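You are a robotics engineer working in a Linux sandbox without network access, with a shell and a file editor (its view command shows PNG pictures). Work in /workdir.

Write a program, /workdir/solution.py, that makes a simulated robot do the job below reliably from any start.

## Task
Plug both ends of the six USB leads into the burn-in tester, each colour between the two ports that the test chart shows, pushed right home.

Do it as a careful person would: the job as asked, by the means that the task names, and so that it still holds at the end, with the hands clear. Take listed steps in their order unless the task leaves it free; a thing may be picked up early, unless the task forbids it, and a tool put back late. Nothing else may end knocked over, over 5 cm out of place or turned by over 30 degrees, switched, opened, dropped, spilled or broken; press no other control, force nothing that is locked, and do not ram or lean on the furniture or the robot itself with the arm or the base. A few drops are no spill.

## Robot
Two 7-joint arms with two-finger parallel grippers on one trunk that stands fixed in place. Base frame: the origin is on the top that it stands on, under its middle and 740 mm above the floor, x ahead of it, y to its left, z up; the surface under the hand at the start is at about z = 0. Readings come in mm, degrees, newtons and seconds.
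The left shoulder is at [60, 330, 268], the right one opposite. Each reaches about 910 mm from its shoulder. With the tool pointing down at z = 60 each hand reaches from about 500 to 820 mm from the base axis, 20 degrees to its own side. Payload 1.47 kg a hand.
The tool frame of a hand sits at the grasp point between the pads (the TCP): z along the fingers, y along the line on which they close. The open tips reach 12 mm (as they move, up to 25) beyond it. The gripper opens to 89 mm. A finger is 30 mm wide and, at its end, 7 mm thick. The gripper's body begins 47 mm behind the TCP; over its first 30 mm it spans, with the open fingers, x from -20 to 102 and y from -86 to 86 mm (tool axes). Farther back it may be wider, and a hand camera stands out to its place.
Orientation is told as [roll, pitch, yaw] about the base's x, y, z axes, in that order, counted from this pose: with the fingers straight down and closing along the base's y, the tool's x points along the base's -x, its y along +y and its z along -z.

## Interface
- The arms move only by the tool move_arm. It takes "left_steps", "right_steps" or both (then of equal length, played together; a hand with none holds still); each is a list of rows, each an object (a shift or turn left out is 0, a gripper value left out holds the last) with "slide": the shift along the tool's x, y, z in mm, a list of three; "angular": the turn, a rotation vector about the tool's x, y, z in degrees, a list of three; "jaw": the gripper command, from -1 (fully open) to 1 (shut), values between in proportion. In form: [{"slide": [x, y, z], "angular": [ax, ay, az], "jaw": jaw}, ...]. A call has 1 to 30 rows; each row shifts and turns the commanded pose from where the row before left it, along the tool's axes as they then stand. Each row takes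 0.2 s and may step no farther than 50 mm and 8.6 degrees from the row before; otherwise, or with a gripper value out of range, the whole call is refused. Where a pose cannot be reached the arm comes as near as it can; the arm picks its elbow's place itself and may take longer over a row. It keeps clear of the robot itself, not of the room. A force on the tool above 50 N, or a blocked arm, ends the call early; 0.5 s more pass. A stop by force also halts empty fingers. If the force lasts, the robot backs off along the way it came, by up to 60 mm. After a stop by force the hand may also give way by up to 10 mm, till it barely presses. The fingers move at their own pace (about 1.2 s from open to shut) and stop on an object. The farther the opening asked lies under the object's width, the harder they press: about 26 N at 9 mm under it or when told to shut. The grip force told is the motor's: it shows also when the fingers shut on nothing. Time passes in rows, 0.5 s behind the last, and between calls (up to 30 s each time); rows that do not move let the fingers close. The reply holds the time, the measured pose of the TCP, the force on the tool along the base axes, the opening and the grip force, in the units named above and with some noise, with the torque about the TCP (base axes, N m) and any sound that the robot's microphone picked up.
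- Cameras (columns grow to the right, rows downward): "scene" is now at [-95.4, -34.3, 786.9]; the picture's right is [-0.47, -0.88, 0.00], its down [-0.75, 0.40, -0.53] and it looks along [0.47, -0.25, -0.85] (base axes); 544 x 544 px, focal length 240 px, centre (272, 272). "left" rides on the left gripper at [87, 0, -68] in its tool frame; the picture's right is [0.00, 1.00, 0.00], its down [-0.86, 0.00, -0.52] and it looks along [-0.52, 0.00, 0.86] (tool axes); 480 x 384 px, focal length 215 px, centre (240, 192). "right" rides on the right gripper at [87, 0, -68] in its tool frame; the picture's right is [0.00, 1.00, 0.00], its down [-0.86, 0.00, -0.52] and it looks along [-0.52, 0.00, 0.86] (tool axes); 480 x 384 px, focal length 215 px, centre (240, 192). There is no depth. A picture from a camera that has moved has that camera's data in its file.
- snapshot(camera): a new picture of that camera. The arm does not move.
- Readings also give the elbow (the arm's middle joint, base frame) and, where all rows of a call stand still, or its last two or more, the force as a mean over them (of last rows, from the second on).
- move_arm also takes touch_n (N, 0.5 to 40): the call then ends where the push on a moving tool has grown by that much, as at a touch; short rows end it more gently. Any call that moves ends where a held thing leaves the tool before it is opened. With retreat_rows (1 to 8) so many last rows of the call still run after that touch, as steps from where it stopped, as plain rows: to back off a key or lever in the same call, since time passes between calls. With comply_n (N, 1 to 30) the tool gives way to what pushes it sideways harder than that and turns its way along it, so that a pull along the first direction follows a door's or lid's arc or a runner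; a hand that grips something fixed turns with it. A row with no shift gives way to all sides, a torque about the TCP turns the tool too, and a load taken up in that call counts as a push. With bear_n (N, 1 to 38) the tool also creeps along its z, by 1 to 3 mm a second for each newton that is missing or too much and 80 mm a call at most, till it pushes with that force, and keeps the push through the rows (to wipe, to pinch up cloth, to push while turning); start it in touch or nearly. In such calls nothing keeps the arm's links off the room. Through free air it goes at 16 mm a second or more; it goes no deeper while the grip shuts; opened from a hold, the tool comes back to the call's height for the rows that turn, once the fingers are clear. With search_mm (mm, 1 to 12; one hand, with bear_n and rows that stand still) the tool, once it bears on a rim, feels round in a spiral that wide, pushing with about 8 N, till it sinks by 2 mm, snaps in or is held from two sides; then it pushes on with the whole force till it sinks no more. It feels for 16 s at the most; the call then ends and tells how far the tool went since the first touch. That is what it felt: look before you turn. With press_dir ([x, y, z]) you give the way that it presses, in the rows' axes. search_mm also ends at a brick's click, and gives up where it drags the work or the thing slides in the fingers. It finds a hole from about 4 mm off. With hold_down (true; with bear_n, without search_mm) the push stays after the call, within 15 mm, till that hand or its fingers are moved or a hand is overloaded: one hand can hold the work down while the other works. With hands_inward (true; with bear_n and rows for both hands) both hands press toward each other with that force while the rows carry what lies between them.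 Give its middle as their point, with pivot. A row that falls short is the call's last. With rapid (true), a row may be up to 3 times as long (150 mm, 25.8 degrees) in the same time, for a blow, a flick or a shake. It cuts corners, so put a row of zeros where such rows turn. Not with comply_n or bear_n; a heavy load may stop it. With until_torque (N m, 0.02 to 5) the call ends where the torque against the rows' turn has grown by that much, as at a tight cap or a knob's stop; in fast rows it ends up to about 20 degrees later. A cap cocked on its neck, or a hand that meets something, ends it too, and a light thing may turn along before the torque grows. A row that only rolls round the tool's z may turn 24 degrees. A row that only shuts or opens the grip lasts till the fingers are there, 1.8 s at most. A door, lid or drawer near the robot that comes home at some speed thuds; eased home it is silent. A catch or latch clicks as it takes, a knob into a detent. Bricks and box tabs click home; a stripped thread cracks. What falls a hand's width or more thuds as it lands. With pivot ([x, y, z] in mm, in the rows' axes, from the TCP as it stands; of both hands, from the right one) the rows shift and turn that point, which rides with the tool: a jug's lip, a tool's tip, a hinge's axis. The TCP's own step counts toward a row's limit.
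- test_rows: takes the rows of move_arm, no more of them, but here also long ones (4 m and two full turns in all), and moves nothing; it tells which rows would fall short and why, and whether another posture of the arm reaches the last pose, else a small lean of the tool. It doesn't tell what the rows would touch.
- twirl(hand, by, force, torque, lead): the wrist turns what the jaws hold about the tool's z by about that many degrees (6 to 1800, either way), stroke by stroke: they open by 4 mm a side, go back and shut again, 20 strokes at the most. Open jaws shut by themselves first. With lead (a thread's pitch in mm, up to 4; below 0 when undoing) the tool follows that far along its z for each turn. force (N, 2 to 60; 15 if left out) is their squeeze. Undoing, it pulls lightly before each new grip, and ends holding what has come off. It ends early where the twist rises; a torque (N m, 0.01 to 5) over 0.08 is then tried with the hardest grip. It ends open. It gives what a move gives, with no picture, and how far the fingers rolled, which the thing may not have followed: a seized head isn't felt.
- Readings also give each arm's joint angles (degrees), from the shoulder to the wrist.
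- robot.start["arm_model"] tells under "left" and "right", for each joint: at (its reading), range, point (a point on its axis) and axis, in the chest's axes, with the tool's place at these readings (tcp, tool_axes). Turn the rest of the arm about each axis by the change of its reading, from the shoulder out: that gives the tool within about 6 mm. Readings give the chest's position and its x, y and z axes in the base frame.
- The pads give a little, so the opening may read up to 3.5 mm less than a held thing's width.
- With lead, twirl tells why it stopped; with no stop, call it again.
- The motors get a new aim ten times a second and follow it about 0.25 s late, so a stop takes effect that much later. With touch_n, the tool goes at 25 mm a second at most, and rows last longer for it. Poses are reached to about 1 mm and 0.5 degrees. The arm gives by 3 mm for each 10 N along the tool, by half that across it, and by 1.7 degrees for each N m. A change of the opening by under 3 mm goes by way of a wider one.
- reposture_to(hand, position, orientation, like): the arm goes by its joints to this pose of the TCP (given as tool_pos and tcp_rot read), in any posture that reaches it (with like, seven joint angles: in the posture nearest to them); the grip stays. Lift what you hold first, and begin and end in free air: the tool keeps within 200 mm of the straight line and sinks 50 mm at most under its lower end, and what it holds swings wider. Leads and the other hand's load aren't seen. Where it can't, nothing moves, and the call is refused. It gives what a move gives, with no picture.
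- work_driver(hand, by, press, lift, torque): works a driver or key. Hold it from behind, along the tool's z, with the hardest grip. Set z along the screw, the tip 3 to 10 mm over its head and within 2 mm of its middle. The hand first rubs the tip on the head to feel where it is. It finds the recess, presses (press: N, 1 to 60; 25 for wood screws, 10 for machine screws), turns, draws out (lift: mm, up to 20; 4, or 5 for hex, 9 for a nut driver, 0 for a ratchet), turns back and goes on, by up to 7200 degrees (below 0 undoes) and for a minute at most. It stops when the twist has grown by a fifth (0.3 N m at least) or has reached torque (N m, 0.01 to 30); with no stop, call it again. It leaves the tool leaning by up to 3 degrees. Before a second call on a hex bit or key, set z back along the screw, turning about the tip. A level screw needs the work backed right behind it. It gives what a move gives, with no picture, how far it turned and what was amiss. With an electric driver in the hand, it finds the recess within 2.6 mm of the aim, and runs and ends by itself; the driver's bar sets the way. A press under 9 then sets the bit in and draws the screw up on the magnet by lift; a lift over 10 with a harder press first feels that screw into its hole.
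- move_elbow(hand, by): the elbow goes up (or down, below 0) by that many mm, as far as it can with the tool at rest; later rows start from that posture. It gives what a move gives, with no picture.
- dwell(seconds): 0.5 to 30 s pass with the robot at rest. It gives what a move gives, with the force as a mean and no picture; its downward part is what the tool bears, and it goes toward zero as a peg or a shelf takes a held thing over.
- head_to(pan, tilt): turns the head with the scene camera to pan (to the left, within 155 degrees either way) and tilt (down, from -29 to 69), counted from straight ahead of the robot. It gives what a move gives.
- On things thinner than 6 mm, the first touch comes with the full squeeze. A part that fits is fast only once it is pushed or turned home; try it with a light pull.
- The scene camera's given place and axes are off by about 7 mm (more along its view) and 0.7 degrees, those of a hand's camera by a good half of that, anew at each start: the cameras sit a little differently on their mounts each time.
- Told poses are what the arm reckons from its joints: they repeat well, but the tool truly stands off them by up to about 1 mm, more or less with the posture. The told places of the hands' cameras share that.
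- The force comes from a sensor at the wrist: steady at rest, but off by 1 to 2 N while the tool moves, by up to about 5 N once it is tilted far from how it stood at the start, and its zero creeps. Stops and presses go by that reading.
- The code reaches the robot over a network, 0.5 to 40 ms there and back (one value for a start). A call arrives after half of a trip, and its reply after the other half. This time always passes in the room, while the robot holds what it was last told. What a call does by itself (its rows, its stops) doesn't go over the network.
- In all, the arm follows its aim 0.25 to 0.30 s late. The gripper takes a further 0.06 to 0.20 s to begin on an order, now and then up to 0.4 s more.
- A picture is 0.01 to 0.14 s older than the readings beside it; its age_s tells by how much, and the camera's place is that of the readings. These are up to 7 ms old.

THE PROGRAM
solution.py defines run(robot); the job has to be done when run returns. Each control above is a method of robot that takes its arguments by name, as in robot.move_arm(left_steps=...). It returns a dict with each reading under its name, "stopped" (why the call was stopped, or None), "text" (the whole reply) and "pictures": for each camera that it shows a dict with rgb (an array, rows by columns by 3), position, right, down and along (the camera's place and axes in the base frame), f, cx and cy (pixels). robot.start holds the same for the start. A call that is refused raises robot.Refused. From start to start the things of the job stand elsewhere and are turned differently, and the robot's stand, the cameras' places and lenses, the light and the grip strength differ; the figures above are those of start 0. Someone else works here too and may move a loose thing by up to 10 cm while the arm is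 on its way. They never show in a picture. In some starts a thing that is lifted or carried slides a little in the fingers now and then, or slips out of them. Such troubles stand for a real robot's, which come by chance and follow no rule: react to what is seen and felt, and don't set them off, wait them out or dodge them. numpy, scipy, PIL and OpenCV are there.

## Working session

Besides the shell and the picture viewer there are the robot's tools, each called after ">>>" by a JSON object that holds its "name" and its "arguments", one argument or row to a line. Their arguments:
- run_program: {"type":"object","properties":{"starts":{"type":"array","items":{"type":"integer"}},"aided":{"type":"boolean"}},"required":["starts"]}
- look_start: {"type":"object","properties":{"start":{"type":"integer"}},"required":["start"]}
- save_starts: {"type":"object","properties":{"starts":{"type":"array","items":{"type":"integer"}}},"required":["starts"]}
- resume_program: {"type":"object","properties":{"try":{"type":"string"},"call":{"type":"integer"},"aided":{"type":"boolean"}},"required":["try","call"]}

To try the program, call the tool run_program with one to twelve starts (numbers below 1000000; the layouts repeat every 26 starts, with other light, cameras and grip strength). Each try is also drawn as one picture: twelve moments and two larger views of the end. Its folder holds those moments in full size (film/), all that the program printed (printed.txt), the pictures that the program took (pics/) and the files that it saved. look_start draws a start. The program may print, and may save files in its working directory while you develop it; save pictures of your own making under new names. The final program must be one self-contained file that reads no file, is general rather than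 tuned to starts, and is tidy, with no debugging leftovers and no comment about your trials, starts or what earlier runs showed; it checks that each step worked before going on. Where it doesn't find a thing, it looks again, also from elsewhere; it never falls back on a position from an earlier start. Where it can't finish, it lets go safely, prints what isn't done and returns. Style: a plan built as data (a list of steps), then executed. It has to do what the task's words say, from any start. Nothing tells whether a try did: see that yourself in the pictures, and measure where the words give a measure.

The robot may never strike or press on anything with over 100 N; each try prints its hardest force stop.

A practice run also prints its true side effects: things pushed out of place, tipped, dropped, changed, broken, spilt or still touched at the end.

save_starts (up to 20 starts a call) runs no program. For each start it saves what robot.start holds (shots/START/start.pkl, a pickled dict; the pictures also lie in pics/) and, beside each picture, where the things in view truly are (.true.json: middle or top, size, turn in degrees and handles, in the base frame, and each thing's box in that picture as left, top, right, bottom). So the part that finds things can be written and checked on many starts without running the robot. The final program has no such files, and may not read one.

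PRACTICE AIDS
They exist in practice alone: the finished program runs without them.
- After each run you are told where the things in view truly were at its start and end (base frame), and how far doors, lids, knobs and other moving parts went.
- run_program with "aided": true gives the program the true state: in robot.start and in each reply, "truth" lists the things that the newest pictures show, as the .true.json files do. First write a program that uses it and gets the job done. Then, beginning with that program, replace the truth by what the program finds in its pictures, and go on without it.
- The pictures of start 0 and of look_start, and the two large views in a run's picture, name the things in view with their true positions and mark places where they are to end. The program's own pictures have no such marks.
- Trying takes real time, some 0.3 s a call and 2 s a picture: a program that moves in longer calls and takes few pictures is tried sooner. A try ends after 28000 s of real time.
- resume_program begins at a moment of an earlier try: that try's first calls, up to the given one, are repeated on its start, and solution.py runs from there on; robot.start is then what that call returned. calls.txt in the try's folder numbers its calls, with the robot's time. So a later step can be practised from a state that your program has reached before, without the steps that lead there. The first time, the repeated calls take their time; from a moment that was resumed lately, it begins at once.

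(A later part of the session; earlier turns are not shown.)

```bash
cd /workdir && ls && wc -l src/* && ls runs | tail -15
```

```text
an.py
build.sh
crop.py
dev.py
e1.py
ed.py
exp.py
exp_carry.py
exp_cycle.py
exp_push.py
harness.py
kin.py
layouts.py
lib.py
logs.py
mkstate.py
mock.py
mont.py
pics
runs
shots
show.py
solution.py
src
start0
state.py
surveys.py
t1.py
t_all.py
t_c.py
t_cal.py
t_crop.py
t_crop2.py
t_d.py
t_dims.py
t_feas.py
t_g.py
t_gap.py
t_h.py
t_hang.py
t_home.py
t_ins.py
t_leads.py
t_like.py
t_map.py
t_mock.py
t_moved.py
t_pl.py
t_plug.py
t_pm.py
t_ride.py
t_room.py
t_s.py
t_stat.py
t_tester.py
tmp
trc.py
truth.py
tt.sh
why.py
   204 src/p1_base.py
   239 src/p2_kin.py
   412 src/p3_arm.py
   133 src/p4_tester.py
    63 src/p5_room.py
   198 src/p6a_leads.py
   151 src/p6b_plugs.py
   201 src/p7_survey.py
   151 src/p8a_tester.py
   104 src/p8b_drag.py
   377 src/p8c_plugging.py
   133 src/p9_plan.py
  2366 total
041_start145
041_start148
041_start149
042_start156
042_start159
042_start160
042_start161
042_start169
042_start170
042_start171
042_start172
042_start174
042_start175
042_start178
042_start181
```

```bash
cd /workdir && head -c 5000 runs/042_start156/printed.txt; echo; ls runs/042_start156; cat tmp/mock.txt | tail -40; cat tmp/all.txt | tail
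```

```text
white lead: push the wide plug home: the wide plug slipped out 161
white lead: take the hanging wide plug: the fingers missed the wide plug 178
white lead: take the hanging wide plug: the fingers missed the wide plug 192
white lead: take it from the left hand: the fingers missed the slim plug 202
white lead: take the hanging wide plug: the fingers missed the wide plug 218
white lead: take the hanging wide plug: the fingers missed the wide plug 232
white lead: take it from the left hand: the fingers missed the slim plug 241
white lead: take the hanging wide plug: the fingers missed the wide plug 257
white lead: take the hanging wide plug: the fingers missed the wide plug 271
white lead: take it from the left hand: the fingers missed the slim plug 278
white lead: take the hanging wide plug: the fingers missed the wide plug 294
white lead: take the hanging wide plug: the fingers missed the wide plug 308
white lead: take it from the left hand: the fingers missed the slim plug 317
white lead: take the hanging wide plug: the fingers missed the wide plug 333
white lead: take the hanging wide plug: the fingers missed the wide plug 347
white lead: take it from the left hand: the fingers missed the slim plug 354
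white lead: take the hanging wide plug: the fingers missed the wide plug 370
white lead: take the hanging wide plug: the fingers missed the wide plug 384
white lead: take it from the left hand: the fingers missed the slim plug 391
white lead: take the hanging wide plug: the fingers missed the wide plug 407
white lead: take the hanging wide plug: the fingers missed the wide plug 421
white lead: take it from the left hand: the fingers missed the slim plug 428
white lead: take the hanging wide plug: the fingers missed the wide plug 444
white lead: take the hanging wide plug: the fingers missed the wide plug 458
white lead: take it from the left hand: the fingers missed the slim plug 465
white lead: take the hanging wide plug: the fingers missed the wide plug 481
white lead: take the hanging wide plug: the fingers missed the wide plug 495
white lead: take it from the left hand: the fingers missed the slim plug 504
white lead: take the hanging wide plug: the fingers missed the wide plug 520
white lead: take the hanging wide plug: the fingers missed the wide plug 534
Not done: the red lead is not plugged in at both ends.
Not done: the yellow lead is not plugged in at both ends.
Not done: the green lead is not plugged in at both ends.
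Not done: the white lead is not plugged in at both ends.
Not done: the black lead is not plugged in at both ends.

calls.txt
film
film.png
log.pkls
notes.txt
pics
printed.txt
solution.py
trace.txt
0 [cpu 185 t 1008 gap 13] blu whi gre yel:drag(i11,tilt0,40,60) yel bla:TILT(-27,135)4/20/-15 bla red:TILT(-51,-225)20/4/-15 red:drag(i41,tilt0,80,120) red put:SLIDE(77,90)20/4/-15
1 [cpu 27 t 725 gap 13] red:drag(i20,tilt0,20,40) red bla whi yel gre blu:drag(i20,tilt6,0,100) blu
2 [cpu 170 t 1028 gap 9] bla:drag(i0,tilt25,60,60) bla whi red:SLIDE(-38,-29)20/20/-15 red yel:drag(i5,tilt25,100,-20) yel:drag(i32,tilt0,40,0) yel:drag(i26,tilt0,100,20) yel:drag(i8,tilt0,80,20) yel blu:drag(i8,tilt0,60,0) blu gre put:SLIDE(38,29)20/20/-15
3 [cpu 39 t 927 gap 13] whi blu gre yel bla red:TILT(-16,-45)20/20/-30 red put:SLIDE(16,45)20/20/-30
4 [cpu 120 t 1546 gap 13] bla:TILT(60,60)20/20/-15 bla whi:drag(i23,tilt25,200,20) whi yel blu gre:drag(i23,tilt6,100,-20) gre:drag(i1,tilt7,60,-20) gre:drag(i1,tilt0,40,0) gre:drag(i4,tilt25,100,-20) gre red:TILT(1,-165)27/4/-15 red:drag(i11,tilt0,-60,-140) red put:SLIDE(-61,105)27/4/-15
5 [cpu 42 t 870 gap 13] whi:drag(i8,tilt6,80,40) whi yel bla gre blu red:TILT(28,-101)20/4/-15 red put:SLIDE(-28,101)20/4/-15
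6 [cpu 48 t 907 gap 13] red bla whi:drag(i14,tilt0,140,-20) whi yel gre:drag(i1,tilt0,160,-40) gre blu:drag(i56,tilt6,80,180) blu
7 [cpu 53 t 850 gap 9] yel:drag(i20,tilt0,60,-20) yel bla:drag(i8,tilt0,40,20) bla blu gre whi red:SLIDE(-17,-15)20/20/-15 red
8 [cpu 83 t 1001 gap 13] red whi yel:drag(i14,tilt0,60,60) yel blu gre bla:TILT(-5,105)20/20/-15 bla:drag(i23,tilt0,140,-120) bla put:SLIDE(5,-105)20/20/-15
9 [cpu 230 t 1085 gap 13] bla:drag(i5,tilt25,100,-20) bla whi yel:drag(i50,tilt0,100,160) yel:drag(i1,tilt0,40,-20) yel gre blu:drag(i5,tilt25,160,0) blu red:TILT(25,-105)42/4/-30 red put:SLIDE(-25,105)20/4/-30
10 [cpu 65 t 832 gap 13] bla yel:drag(i29,tilt0,120,40) yel blu:drag(i1,tilt7,60,40) blu gre red whi:drag(i17,tilt0,20,80) whi
11 [cpu 68 t 931 gap 13] bla whi:drag(i1,tilt7,80,0) whi red:SLIDE(-12,-28)20/20/-15 red yel blu:drag(i1,tilt0,80,40) blu gre put:SLIDE(12,28)20/20/-15
12 [cpu 60 t 965 gap 11] red:TILT(-41,-28)20/20/-15 red whi yel:drag(i47,tilt0,120,-40) yel:drag(i14,tilt0,0,-60) yel blu:drag(i0,tilt25,100,-40) blu bla:TILT(6,56)20/20/-15 bla gre put:SLIDE(34,-28)20/20/-15
13 [cpu 38 t 920 gap 13] yel:drag(i0,tilt25,80,0) yel bla whi gre blu red:TILT(38,-103)20/20/-30 red put:SLIDE(-38,103)20/20/-30
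14 [cpu 40 t 997 gap 13] whi yel gre blu:drag(i14,tilt6,80,80) blu bla:TILT(15,89)4/20/-15 bla red:TILT(-31,-177)4/4/-15 red put:SLIDE(16,92)20/4/-15
15 [cpu 138 t 1338 gap 13] bla:drag(i23,tilt0,80,-120) bla yel blu gre red:TILT(-1,-134)20/4/-15 red:drag(i20,tilt0,100,160) red whi:SLIDE(27,30)20/4/-15 whi:drag(i0,tilt25,60,60) whi put:SLIDE(-26,104)20/4/-15
16 [cpu 35 t 853 gap 13] red whi yel:drag(i8,tilt0,60,0) yel gre blu bla:TILT(13,101)20/20/-15 bla put:SLIDE(-13,-101)20/20/-15
18 [cpu 69 t 1020 gap 13] yel:drag(i11,tilt25,100,-100) yel red:drag(i14,tilt6,40,80) red whi blu:drag(i1,tilt0,80,20) blu gre bla:TILT(-22,118)20/20/-15 bla put:SLIDE(22,-118)20/20/-15
19 [cpu 62 t 1166 gap 13] blu gre whi:drag(i1,tilt0,80,80) whi yel bla:TILT(-11,135)4/20/-15 bla red:TILT(-6,-225)20/4/-15 red:drag(i8,tilt0,100,80) red put:SLIDE(18,90)20/4/-15
20 [cpu 53 t 923 gap 13] yel whi:drag(i1,tilt0,60,-100) whi bla gre blu red:TILT(-43,-134)42/4/-15 red put:SLIDE(42,132)42/4/-15
21 [cpu 57 t 752 gap 13] red bla:drag(i5,tilt25,60,-80) bla yel whi gre blu:drag(i1,tilt7,0,80) blu
22 [cpu 75 t 961 gap 13] yel bla red:drag(i14,tilt0,140,20) red whi gre:drag(i8,tilt0,40,-60) gre blu:drag(i8,tilt6,0,80) blu
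23 [cpu 63 t 756 gap 13] red yel bla:drag(i8,tilt6,120,0) bla whi blu gre:drag(i1,tilt0,0,-80) gre
24 [cpu 64 t 866 gap 13] red bla:drag(i17,tilt25,120,40) bla yel:drag(i20,tilt0,120,20) yel whi gre blu:drag(i17,tilt0,100,80) blu
25 [cpu 62 t 953 gap 13] bla:drag(i14,tilt0,80,-60) bla red:drag(i8,tilt0,80,40) red whi yel blu gre:drag(i0,tilt25,80,60) gre
036_start144 n=35 39:yellow[4, 39, 8] 58:yellow[5, 39, 7] 64:yellow[4, 38, 7] 70:yellow[5, 39, 8] 87:yellow[6, 36, 8] 105:yellow[5, 38, 7] 131:yellow[4, 24, 8] 161:yellow[6, 19, 9] 161:black[227, 111, 5]
```

```bash
cd /workdir && cat src/p1_base.py src/p3_arm.py | head -620 | cut -c1-200 | head -c 29000
```

```text
"""Plugs the six USB leads into the burn-in tester as the test chart shows.

The right arm does the work. Lengths are in mm, in the base frame unless said otherwise.
"""
from contextlib import suppress
from copy import copy
from dataclasses import dataclass, field, replace
from itertools import product

import cv2
import numpy as np
from scipy import ndimage, sparse
from scipy.optimize import least_squares, linear_sum_assignment
from scipy.sparse.csgraph import dijkstra
from scipy.spatial.distance import cdist
from scipy.spatial.transform import Rotation

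cv2.setNumThreads(1)

X, Y, Z = np.eye(3)
COLOURS = ("red", "yellow", "green", "blue", "white", "black")


@dataclass(frozen=True)
class Kind:
    """One of a lead's two plugs, and the row of ports that takes it."""
    name: str
    body: tuple    # length, width, thickness of the moulding
    shell: tuple   # the same of the metal end
    row: float     # the row's place across the tester
    labels: str


WIDE = Kind("wide", (23.0, 16.0, 8.4), (12.0, 12.0, 4.5), 24.0, "123456")
SLIM = Kind("slim", (22.0, 12.3, 7.0), (7.0, 8.3, 2.6), -24.0, "ABCDEF")
CABLE_LENGTH = 240.0
CABLE_RADIUS = 2.0
TESTER_SIZE = np.array([240.0, 120.0, 50.0])
PORT_COLUMNS = np.arange(6) * 38.0 - 95.0
CHART_SIZE = (420.0, 305.0)
CHART_LEAN = 30.0
MAT_SIZE = np.array([340.0, 570.0])
FINGER_REACH = 25.7        # of the nearly shut fingers, beyond the TCP
FINGER_HALF_WIDTH = 15.0
CAMERA_PLACE = np.array([86.3, 0.0, -66.4])    # in the tool frame
CAMERA_AXES = np.array([[0.0, -0.857, -0.515], [1.0, 0.0, 0.0], [0.0, -0.515, 0.857]])


class Trouble(Exception):
    """A step did not work out; the text says why."""


class NoWay(Trouble):
    """The arm has no room for a move, and has not begun it."""


class FellShort(Trouble):
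    """The arm came only near to a pose, without touching anything."""


class Caught(Trouble):
    """A lead does not come along."""


class Unplugged(Trouble):
    """A plug is not in the port into which it was pushed."""

    def __init__(self, work):
        super().__init__(f"a {work.colour} plug is not in its port")
        self.work = work


# ---------------------------------------------------------------- geometry

def unit(v):
    v = np.asarray(v, float)
    return v / np.maximum(np.linalg.norm(v, axis=-1, keepdims=True), 1e-9)


def norm(v):
    return np.linalg.norm(v, axis=-1)


def turn(axis, degrees):
    return Rotation.from_rotvec(np.asarray(axis) * np.radians(degrees)).as_matrix()


def rotvec(matrix):
    return Rotation.from_matrix(matrix).as_rotvec()


def heading(v):
    return float(np.degrees(np.arctan2(v[1], v[0])))


def toward(degrees):
    return np.array([np.cos(np.radians(degrees)), np.sin(np.radians(degrees)), 0.0])


def wrap(degrees):
    return (degrees + 180.0) % 360.0 - 180.0


def box_distance(points, low, high):
    """Signed distance from points to an axis-aligned box."""
    d = np.maximum(np.asarray(low) - points, points - np.asarray(high))
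    return norm(np.maximum(d, 0)) + np.minimum(d.max(-1), 0)


class Pose:
    """A frame: its origin p and its axes, the columns of R."""

    def __init__(self, p=(0, 0, 0), R=np.eye(3)):
        self.p, self.R = np.array(p, float), np.array(R, float)

    def __matmul__(self, other):
        return Pose(self.out(other.p), self.R @ other.R)

    def out(self, points):
        return np.asarray(points, float) @ self.R.T + self.p

    def into(self, points):
        return (np.asarray(points, float) - self.p) @ self.R

    def inverse(self):
        return Pose(-self.p @ self.R, self.R.T)

    def shifted(self, by):
        return Pose(self.p + by, self.R)

    def nudged(self, six):
        """Shifted (mm) and turned (degrees) along its own axes."""
        return self @ Pose(six[:3], Rotation.from_rotvec(np.radians(six[3:])).as_matrix())

    def gap(self, other):
        """Distance (mm) and angle (degrees) to another pose."""
        return float(norm(other.p - self.p)), float(np.degrees(norm(rotvec(self.R.T @ other.R))))

    def part_way(self, other, part):
        return Pose(self.p + part * (other.p - self.p), self.R @ Rotation.from_rotvec(part * rotvec(self.R.T @ other.R)).as_matrix())

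    def steps_to(self, other, mm, degrees):
        """Evenly spaced poses on the straight way to another pose, ending with it."""
        far, angle = self.gap(other)
        count = max(1, int(np.ceil(max(far / mm, angle / degrees))))
        return [self.part_way(other, k / count) for k in range(1, count)] + [other]


def subdivide(start, waypoints, mm, degrees):
    poses = [start]
    for pose in waypoints:
        poses += poses[-1].steps_to(pose, mm, degrees)
    return poses[1:]


def hand_axes(facing, lean=0.0):
    """Tool axes with the camera's side, and the tips by `lean` degrees, toward the heading `facing`."""
    return turn(Z, facing) @ turn(Y, -lean) @ np.diag([1.0, -1.0, -1.0])


def sight(target, distance, facing, slant, aside=0.0):
    """A tool pose whose camera sees a target clear of the fingers, slanting from the vertical toward `facing`."""
    axes = hand_axes(facing, slant + 15)
    return Pose(target - distance * hand_axes(facing, slant)[:, 2] + axes @ (aside * Y - CAMERA_PLACE), axes)


class View:
    """A picture with the pose of its camera (x right, y down, z along the sight)."""

    def __init__(self, picture, shift=np.zeros(3), mount=np.zeros(6)):
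        self.rgb = np.asarray(picture["rgb"], np.float32)
        self.f, self.centre = picture["f"], np.array([picture["cx"], picture["cy"]]) - 0.5
        axes = np.column_stack([picture["right"], picture["down"], picture["along"]])
        self.told = Pose(picture["position"] + shift, Rotation.from_matrix(axes).as_matrix())
        self.pose = self.told.nudged(mount)
        self.free = np.ones(self.rgb.shape[:2], np.float32)    # 0 where the hand hides the scene

    def project(self, points):
        local = self.pose.into(points)
        return self.centre + self.f * local[..., :2] / np.maximum(local[..., 2:], 1.0)

    def ray(self, pixels):
        flat = (np.asarray(pixels, float) - self.centre) / self.f
        return unit(np.concatenate([flat, np.ones_like(flat[..., :1])], -1) @ self.pose.R.T)

    def at_height(self, pixels, z):
        ray = self.ray(pixels)
        return self.pose.p + ray * (z - self.pose.p[2]) / np.minimum(ray[..., 2:], -1e-3)

    def sample(self, points, image=None):
        """The picture's (or a like-sized image's) values at a 2-D array of points."""
        pixels = np.clip(self.project(points), -99, 9999).astype(np.float32)
        return cv2.remap(self.rgb if image is None else image, pixels, None, cv2.INTER_LINEAR)

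    def shows(self, points):
        return self.sample(points, self.free) > 0.99


def grid(xs, ys, z=0.0):
    """Points laid out as an image: columns along xs, rows along ys."""
    x, y = np.meshgrid(xs, ys)
    return np.dstack([x, y, np.full_like(x, z, dtype=float)])


# ---------------------------------------------------------------- moving the arm

TOOL_AT_ZERO = np.diag([-1.0, 1.0, -1.0])
OPEN = 22.0            # the fingers' opening on the way to a plug
FREE_HEIGHT = 280.0    # of the TCP, clear of all that is on the bench


def read_pose(reply, side):
    return Pose(reply[side + "_tool_pos"], Rotation.from_euler("xyz", reply[side + "_tcp_rot"], degrees=True).as_matrix() @ TOOL_AT_ZERO)


def pose_arguments(pose):
    return {"position": pose.p.tolist(), "orientation": Rotation.from_matrix(pose.R @ TOOL_AT_ZERO).as_euler("xyz", degrees=True).tolist()}


def rows_along(start, poses):
    return [{"slide": a.into(b.p).tolist(), "angular": np.degrees(rotvec(a.R.T @ b.R)).tolist()}
            for a, b in zip([start] + poses, poses)]


def raised(pose, height):
    return pose.shifted(max(0.0, height - pose.p[2]) * Z)


def jaw_row(opening):
    return {"jaw": float(np.clip(1 - opening / 44.5, -1, 1))}


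@dataclass
class Approach:
    """One way for the right arm to go about a piece of work."""
    pose: Pose       # where it begins, in free air
    legs: list       # the way on from there
    detail: object   # what the work needs to know of this choice
    height: float = FREE_HEIGHT    # at which the hand travels there


class Arm:
    """The right arm with its gripper and camera."""

    def __init__(self, robot, room):
        self.robot, self.room, self.reply = robot, room, robot.start
        self.model = Kinematics(robot.start, "right")
        self.aim = self.pose    # the commanded pose
        self.entry = self.pose  # where the last approach began
        self.balked = []        # where the latest approaches that went wrong began
        self.trail = []         # the poses that it came by in its present posture, the latest first
        self.camera_shift = self.pose.out(CAMERA_PLACE) - robot.start["pictures"]["right"]["position"]
        self.mount = np.zeros(6)    # how the camera sits off its told pose
        self.asked_opening, self.heard = None, ""

    @property
    def pose(self):
        return read_pose(self.reply, "right")

    @property
    def posture(self):
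        return np.radians(self.reply["right_joint angles"])

    @property
    def opening(self):
        return self.reply["right_width"]

    @property
    def force(self):
        return np.array(self.reply.get("right_mean force", self.reply["right_wrist_force"]))

    def note(self, reply):
        self.reply = reply
        self.heard += str(reply.get("heard") or "")
        return reply["stopped"]

    def give_up_move(self, stopped):
        """After a stop that the tool did not feel, a link is against something: eases off to where there is most room."""
        self.aim, self.balked = self.pose, self.balked[-9:] + [self.entry] * 2
        if norm(self.force) < 6 and "blocked" in stopped:
            places = self.aim.p + 25 * unit(list(product((-1, 0, 1), repeat=3)))
            q, miss = self.model.solve(np.tile(self.posture, (len(places), 1)), Pose(places, self.aim.R), 4)
            free = Pose(places[np.argmax(self.model.clearance(q, self.room, self.opening) - 10 * miss)], self.aim.R)
            self.note(self.robot.move_arm(right_steps=rows_along(self.aim, self.aim.steps_to(free, 8, 8)), touch_n=8))
            self.aim = self.pose
        raise Trouble(f"the arm was stopped ({stopped})")

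    def move(self, *waypoints, mm=35.0, degrees=8.0, touch=None, settle=0):
        """Goes straight through the waypoints at so many mm and degrees a row. Tells whether a touch ended it."""
        poses = subdivide(self.aim, waypoints, mm, degrees) + [waypoints[-1]] * settle
        options = {} if touch is None else {"touch_n": touch}
        self.trail = [*waypoints[-2::-1], self.aim, *self.trail][:12]
        for i in range(0, len(poses), 30):
            part = poses[i:i + 30]
            stopped = self.note(self.robot.move_arm(right_steps=rows_along(self.aim, part), **options))
            if stopped and "as much as was asked" in stopped:
                here = self.pose
                self.aim = min([self.aim] + subdivide(self.aim, part, 0.25, 0.25), key=lambda pose: np.hypot(*pose.gap(here)))
                return True
            if stopped:
                self.give_up_move(stopped)
            self.aim = part[-1]
            far, angle = self.aim.gap(self.pose)
            if far > 6 + 0.4 * norm(self.force) or angle > 5:
                self.aim, self.balked = self.pose, self.balked[-9:] + [self.entry]
                raise FellShort("the arm fell short of its way")
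        return False

    def shift(self, by, **options):
        return self.move(self.aim.shifted(by), **options)

    def press(self, direction, newtons, rows=6, **options):
        """Bears in a direction with a force; the commanded pose is then unknown until `relax`."""
        return self.note(self.robot.move_arm(right_steps=[{}] * rows, bear_n=newtons,
                                              press_dir=(direction @ self.pose.R).tolist(), **options))

    def relax(self, unloaded):
        """Gives way till the force is about what it was in free air."""
        for _ in range(5):
            push = self.force - unloaded
            if norm(push) < 3.5:
                break
            self.note(self.robot.move_arm(right_steps=[{"slide": (push * (0.12, 0.12, 0.27) @ self.pose.R).tolist()}, {}]))
        self.aim = self.pose

    def grip(self, opening):
        if opening != self.asked_opening:
            self.note(self.robot.move_arm(right_steps=[jaw_row(opening)]))
        self.asked_opening = opening
        return self.opening

    def rest(self, seconds=0.5):
        self.note(self.robot.dwell(seconds=seconds))

    def grade(self, *legs):
        return self.model.follow(self.posture[None], self.aim, legs, self.opening)[1][0]

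    def ways_out(self, pose, height):
        """Ways from a pose up into the open, well away from the robot and the wall."""
        base, high = self.model.base, raised(pose, height)
        out = np.maximum(pose.p, (150, self.room.wall_y + 200, 0)) * (1, 1, 0) - base
        for reach in ((310, 480), (380, 400)):
            end = Pose(base + unit(out) * np.clip(norm(out), *reach) + high.p[2] * Z, pose.R)
            yield from ([high, end], [pose.part_way(high, 0.5), end], [end])

    def rise(self, height):
        """Goes up into the open, as near to a height as its posture allows. From a dead end it first goes back as it came."""
        back = [raised(pose, self.aim.p[2]) for pose in (self.aim, *self.trail)]
        least = min(0, self.grade(([self.aim], self.room)) - 1)
        for (count, pose), part in product(enumerate(back), (1, 0.75, 0.5, 0)):
            ways = [back[1:count + 1] + way for way in self.ways_out(pose, pose.p[2] + part * (height - pose.p[2]))]
            grades = np.minimum([self.grade((way, self.room)) for way in ways], 10)
            if grades.max() >= least:
                self.move(*ways[np.argmax(grades)], mm=48)
                return

    def keep_clear(self, balls):
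        """Steps aside from where the other arm is going to be."""
        swept, best = replace(self.room, other_arm=balls, shy=True), (-np.inf, self.aim)
        for shift in sorted(product((0, 60, 120), (0, -60, 60, -120), (0, 60, -60)), key=norm):
            q, grade = self.model.follow(self.posture[None], self.aim, [([self.aim.shifted(shift)], self.room)], self.opening)
            margin = min(grade[0], self.model.clearance(q, swept, self.opening)[0])
            best = max(best, (margin, self.aim.shifted(shift)), key=lambda pair: pair[0])
            if margin > 3:
                break
        self.move(best[1])

    def turn_joints(self, q):
        """Goes by the joints to a posture not far off. Tells whether the robot took the order."""
        pose = self.model.pose(q)
        try:
            stopped = self.note(self.robot.reposture_to(hand="right", **pose_arguments(pose), like=np.degrees(q).tolist()))
        except self.robot.Refused as e:
            NOTE('refused', str(e)[:60], np.degrees(self.posture).round(), np.degrees(q).round(), self.pose.p.round(), pose.p.round())
            return False
        self.aim, self.trail = pose, []
        if stopped:
            self.give_up_move(stopped)
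        return True

    def take_posture(self, goal):
        """Goes to a posture by the joints, round the things of the room. With a load, the robot takes only short strides."""
        route, stuck = [], False
        for _ in range(50):
            route = route or self.model.route(self.posture, goal, replace(self.room, shy=True), self.opening, stuck)
            if route is None:
                break
            far = np.abs(route[0] - self.posture)
            for count in sorted({1 + int(far[:6].max() / 0.8), *(1 + int(far.max() / stride) for stride in (0.8, 0.5, 0.3, 0.15))}):
                q = self.posture + (route[0] - self.posture) / count
                stuck = not self.turn_joints(q)
                if not stuck:
                    break
            if not stuck and count == len(route) == 1:
                return
            route = [] if stuck or np.abs(q - self.posture).max() > 0.3 else route[count == 1:]
        raise NoWay("no free way for the arm")

    def plan_entry(self, pose, legs, height):
        """The grade, the posture in the open and the way from there that suit a pose and the legs after it best."""
        model, shy, best = self.model, replace(self.room, shy=True), (-np.inf, -1.0, None, None)
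        if not all(room.takes_hand(p, self.opening) for poses, room in [([pose], shy), *legs] for p in poses):
            return best[1:]
        q = model.postures(pose, self.posture, 400)
        grade = model.follow(q, pose, [([pose], shy), *legs], self.opening)[1]
        q, grade = q[grade >= 0], grade[grade >= 0]
        for way in self.ways_out(pose, height) if len(q) else ():
            outside, onward = model.follow(q, pose, [(way, shy)], self.opening)
            whole = np.minimum.reduce([grade, onward, model.clearance(outside, shy, self.opening)])
            merit = np.minimum(whole, 16) - 100 * (whole < 0) - 0.8 * norm(outside - self.posture) - model.swivel(q) / 40
            i = np.argmax(merit)
            if merit[i] > best[0]:
                best = merit[i], whole[i], outside[i], way[::-1] + [pose]
            if best[1] >= min(10, grade.max() - 1):
                break
        return best[1:]

    def go(self, pose, *legs, height=FREE_HEIGHT, least=0):
        """Goes to a pose in free air, in a posture from which it can go on along the legs with at least some grade."""
        shy, plan = replace(self.room, shy=True), None
        ways = [[pose], [raised(self.aim, height), raised(pose, height), pose]]
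        if not shy.takes_hand(pose, self.opening):
            raise NoWay("no room for the hand")
        for attempt in range(4):
            grades = [self.grade((way, shy), *legs) for way in ways]
            way = ways[np.argmax(np.minimum(grades, 10))]
            if max(grades) < 10:
                plan = plan or self.plan_entry(pose, legs, height)
            if max(grades) >= (10 if plan is None else max(least, plan[0] - 4) if attempt == 0 else 0):
                return self.move(*way, mm=48, settle=2)
            if plan[0] < least:
                break
            self.rise(height)
            self.take_posture(plan[1])
            ways = [[pose], plan[2]]
        raise NoWay("the arm cannot get there")

    def untried(self, approaches):
        return (way for way in approaches if sum(np.hypot(*way.pose.gap(pose)) < 15 for pose in self.balked) < 2)

    def enter(self, approaches):
        """Goes to the beginning of the first approach that it has room for, and gives that one's detail."""
        for way in self.untried(approaches):
            self.entry = way.pose
            with suppress(NoWay, FellShort):
                self.go(way.pose, *way.legs, height=way.height, least=2)
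                return way.detail
        self.entry = self.aim
        raise NoWay("the arm has no room for it")

    def back_out(self):
        """Opens the fingers and draws them off whatever they are at."""
        self.grip(max(self.opening, OPEN + 3))
        self.aim = self.pose
        far, angle = self.aim.gap(self.entry)
        poses = [self.entry] * (far < 90 and angle < 25) + [(self.aim @ Pose(-30 * Z)).shifted(up * Z) for up in (30, 0)] + [self.aim]
        self.move(max(poses, key=lambda pose: min(self.grade(([pose], self.room)), -6)), mm=15)

    def could_enter(self, approaches, room, opening=OPEN, least=6):
        trial = copy(self)
        trial.room, trial.reply = room, dict(self.reply, right_width=opening)
        return any(trial.plan_entry(way.pose, way.legs, way.height)[0] >= least for way in self.untried(approaches))

    def look(self):
        view = View(self.robot.snapshot(camera="right")["pictures"]["right"], self.camera_shift, self.mount)
        half = self.opening / 2
        for s in (-1, 1):
            for near, far, low, high, x in ((-1.5, 9, 5, 28, 17), (-1.5, 16, -25, 12, 17), (-1.5, 22, -45, -17, 21), (10, 75, -55, -26, 18)):
                corners = [(a, s * (half + b), c) for a in (-x, x) for b in (near, far) for c in (low, high)]
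                cv2.fillConvexPoly(view.free, cv2.convexHull(view.project(self.pose.out(corners)).astype(np.int32)), 0)
        view.free[335:] = 0
        return view


class LeftHand:
    """The left hand, which holds a lead by the front of its slim plug. Its poses are told as those of that plug."""

    GRIP = Pose((FINGER_HALF_WIDTH - 4.5, 9 - FINGER_REACH, 0), np.column_stack([X, -Z, Y]))    # in the plug's frame
    HEIGHT = 440.0
    PARKED = 15.0    # the arm's heading when it is out of the way

    def __init__(self, arm):
        self.arm, self.robot, self.model = arm, arm.robot, Kinematics(arm.robot.start, "left")
        self.aim = self.pose

    @property
    def pose(self):
        return read_pose(self.arm.reply, "left") @ self.GRIP.inverse()

    @property
    def opening(self):
        return self.arm.reply["left_width"]

    @property
    def force(self):
        return np.array(self.arm.reply["left_wrist_force"])

    @property
    def holds(self):
        return abs(self.opening - SLIM.body[2]) < 2

    def station(self, place, height=HEIGHT, dip=0.0, reach=(560, 850)):
        """The pose over a place, or as near as suits the arm, with the arm pointing straight at it."""
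        out = (place - self.model.base) * (1, 1, 0)
        return Pose(self.model.base + unit(out) * np.clip(norm(out), *reach) + height * Z, turn(Z, heading(out) - 90) @ turn(Y, dip))

    def drawn_in(self, bearing):
        return self.station(self.model.base + toward(bearing), 510, reach=(440, 440))

    def bearing(self, pose):
        return heading(pose.p - self.model.base)

    def posture(self, pose):
        tool = pose @ self.GRIP
        return self.model.solve_from(np.radians([[0, 10, 0, 125, 0, -50 - 100 * tool.R[2, 2], 0]]), tool)[0][0]

    def shape(self, first, *onward):
        """Balls that cover the arm on its way through some poses."""
        postures = [self.posture(first)[None]]
        for pose in subdivide(first, onward, 60, 20):
            postures.append(self.model.solve(postures[-1], pose @ self.GRIP, 4)[0])
        centres, radii = self.model.balls(np.concatenate(postures), 12.0)
        radii[:len(ARM_BALLS)] += 10
        kept = np.unique(np.round(centres / radii[:, None] * 2).reshape(-1, 3), axis=0, return_index=True)[1]
        return centres.reshape(-1, 3)[kept], np.tile(radii, len(postures))[kept]

    def _note(self, reply, aim):
        stopped, self.aim = self.arm.note(reply), aim
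        if stopped or aim.gap(self.pose)[0] > 10 + norm(self.force):
            self.aim = self.pose
            raise Trouble(f"the left arm was stopped ({stopped})") if stopped else FellShort("the left arm fell short of its way")

    def rows(self, poses):
        return rows_along(self.aim @ self.GRIP, [pose @ self.GRIP for pose in poses])

    def move(self, *waypoints, mm=35.0):
        poses = subdivide(self.aim, waypoints, mm, 7) + [waypoints[-1]]
        for i in range(0, len(poses), 30):
            self._note(self.robot.move_arm(left_steps=self.rows(poses[i:i + 30])), poses[i:i + 30][-1])

    def move_with_right(self, pose, waypoints, mm=18.0):
        """Goes to a pose while the right hand goes through its waypoints."""
        arm = self.arm
        right = subdivide(arm.aim, waypoints, mm, 7)
        left = [self.aim.part_way(pose, (k + 1) / len(right)) for k in range(len(right))]
        for i in range(0, len(right), 30):
            reply = self.robot.move_arm(left_steps=self.rows(left[i:i + 30]), right_steps=rows_along(arm.aim, right[i:i + 30]))
            arm.aim = read_pose(reply, "right") if reply["stopped"] else right[i:i + 30][-1]
            self._note(reply, left[i:i + 30][-1])

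    def grip(self, opening):
        self._note(self.robot.move_arm(left_steps=[jaw_row(opening)]), self.aim)
        return self.opening

    def swing(self, pose):
        """Goes to a pose by the joints, which also sets the elbow upright."""
        self._note(self.robot.reposture_to(hand="left", **pose_arguments(pose @ self.GRIP), like=np.degrees(self.posture(pose)).tolist()), pose)

    def arc(self, *postures):
        """The poses that the hand passes when the joints turn evenly from each posture to the next."""
        line = np.concatenate([np.linspace(a, b, 5)[1:] for a, b in zip(postures, postures[1:])])
        return [self.model.pose(q) @ self.GRIP.inverse() for q in line]

    def get_ready(self):
        self.grip(24)
        self.move(Pose((420, 120, 440), self.aim.R), mm=44)
        self.move(*self.arc(np.radians(self.arm.reply["left_joint angles"]), self.posture(self.drawn_in(self.PARKED))), mm=44)
        self.swing(self.drawn_in(self.PARKED))

    def way_in(self, pose):
        """The poses by which it comes to a station, and leaves it."""
        return [self.drawn_in(self.bearing(pose) + 25), self.drawn_in(self.bearing(pose)), pose @ Pose((9, -40, 0)), pose]

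    def way_down(self, pose):
        """The poses by which it comes down to the bench, and leaves it."""
        drawn_in = self.drawn_in(self.bearing(pose))
        upright = Pose(drawn_in.p - 130 * Z, pose.R)
        first, last = self.posture(drawn_in), self.posture(upright)
        return [drawn_in, *self.arc(first, np.r_[last[:6], first[6]], last), raised(pose, 255), raised(pose, 85), pose]

    def come(self, pose):
        _, drawn_in, before, _ = self.way_in(pose)
        self.arm.room.other_arm = self.shape(pose)
        self.swing(drawn_in)
        self.move(before, mm=44)
        self.move(pose @ Pose(8 * X), pose @ Pose(8 * X), pose, mm=15)

    def come_down(self, pose):
        drawn_in, *way, _ = self.way_down(pose)
        self.grip(0)
        self.swing(drawn_in)
        self.move(*way, mm=40)
        self.move(pose, mm=10)

    def draw_in(self):
        if self.aim.R[2, 1] < -0.3:
            self.move(*self.way_down(self.aim)[::-1], mm=40)
        self.grip(24)
        if self.aim.gap(self.drawn_in(self.bearing(self.aim)))[0] > 20:
            _, drawn_in, before, _ = self.way_in(self.aim)
            self.move(self.aim @ Pose(6 * X), before, before, drawn_in, mm=44)

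    def park(self):
        """Lets go and gets out of the way. Where the two arms have come too near to move on, both give room."""
        try:
            self.draw_in()
        except FellShort:
            with suppress(FellShort):
                self.move(self.aim.shifted(45 * Y))
            self.arm.keep_clear(self.shape(self.aim))
            self.draw_in()
        if self.aim.gap(self.drawn_in(self.PARKED))[0] > 20:
            self.swing(self.drawn_in(self.PARKED))
        self.arm.room.other_arm = None
```

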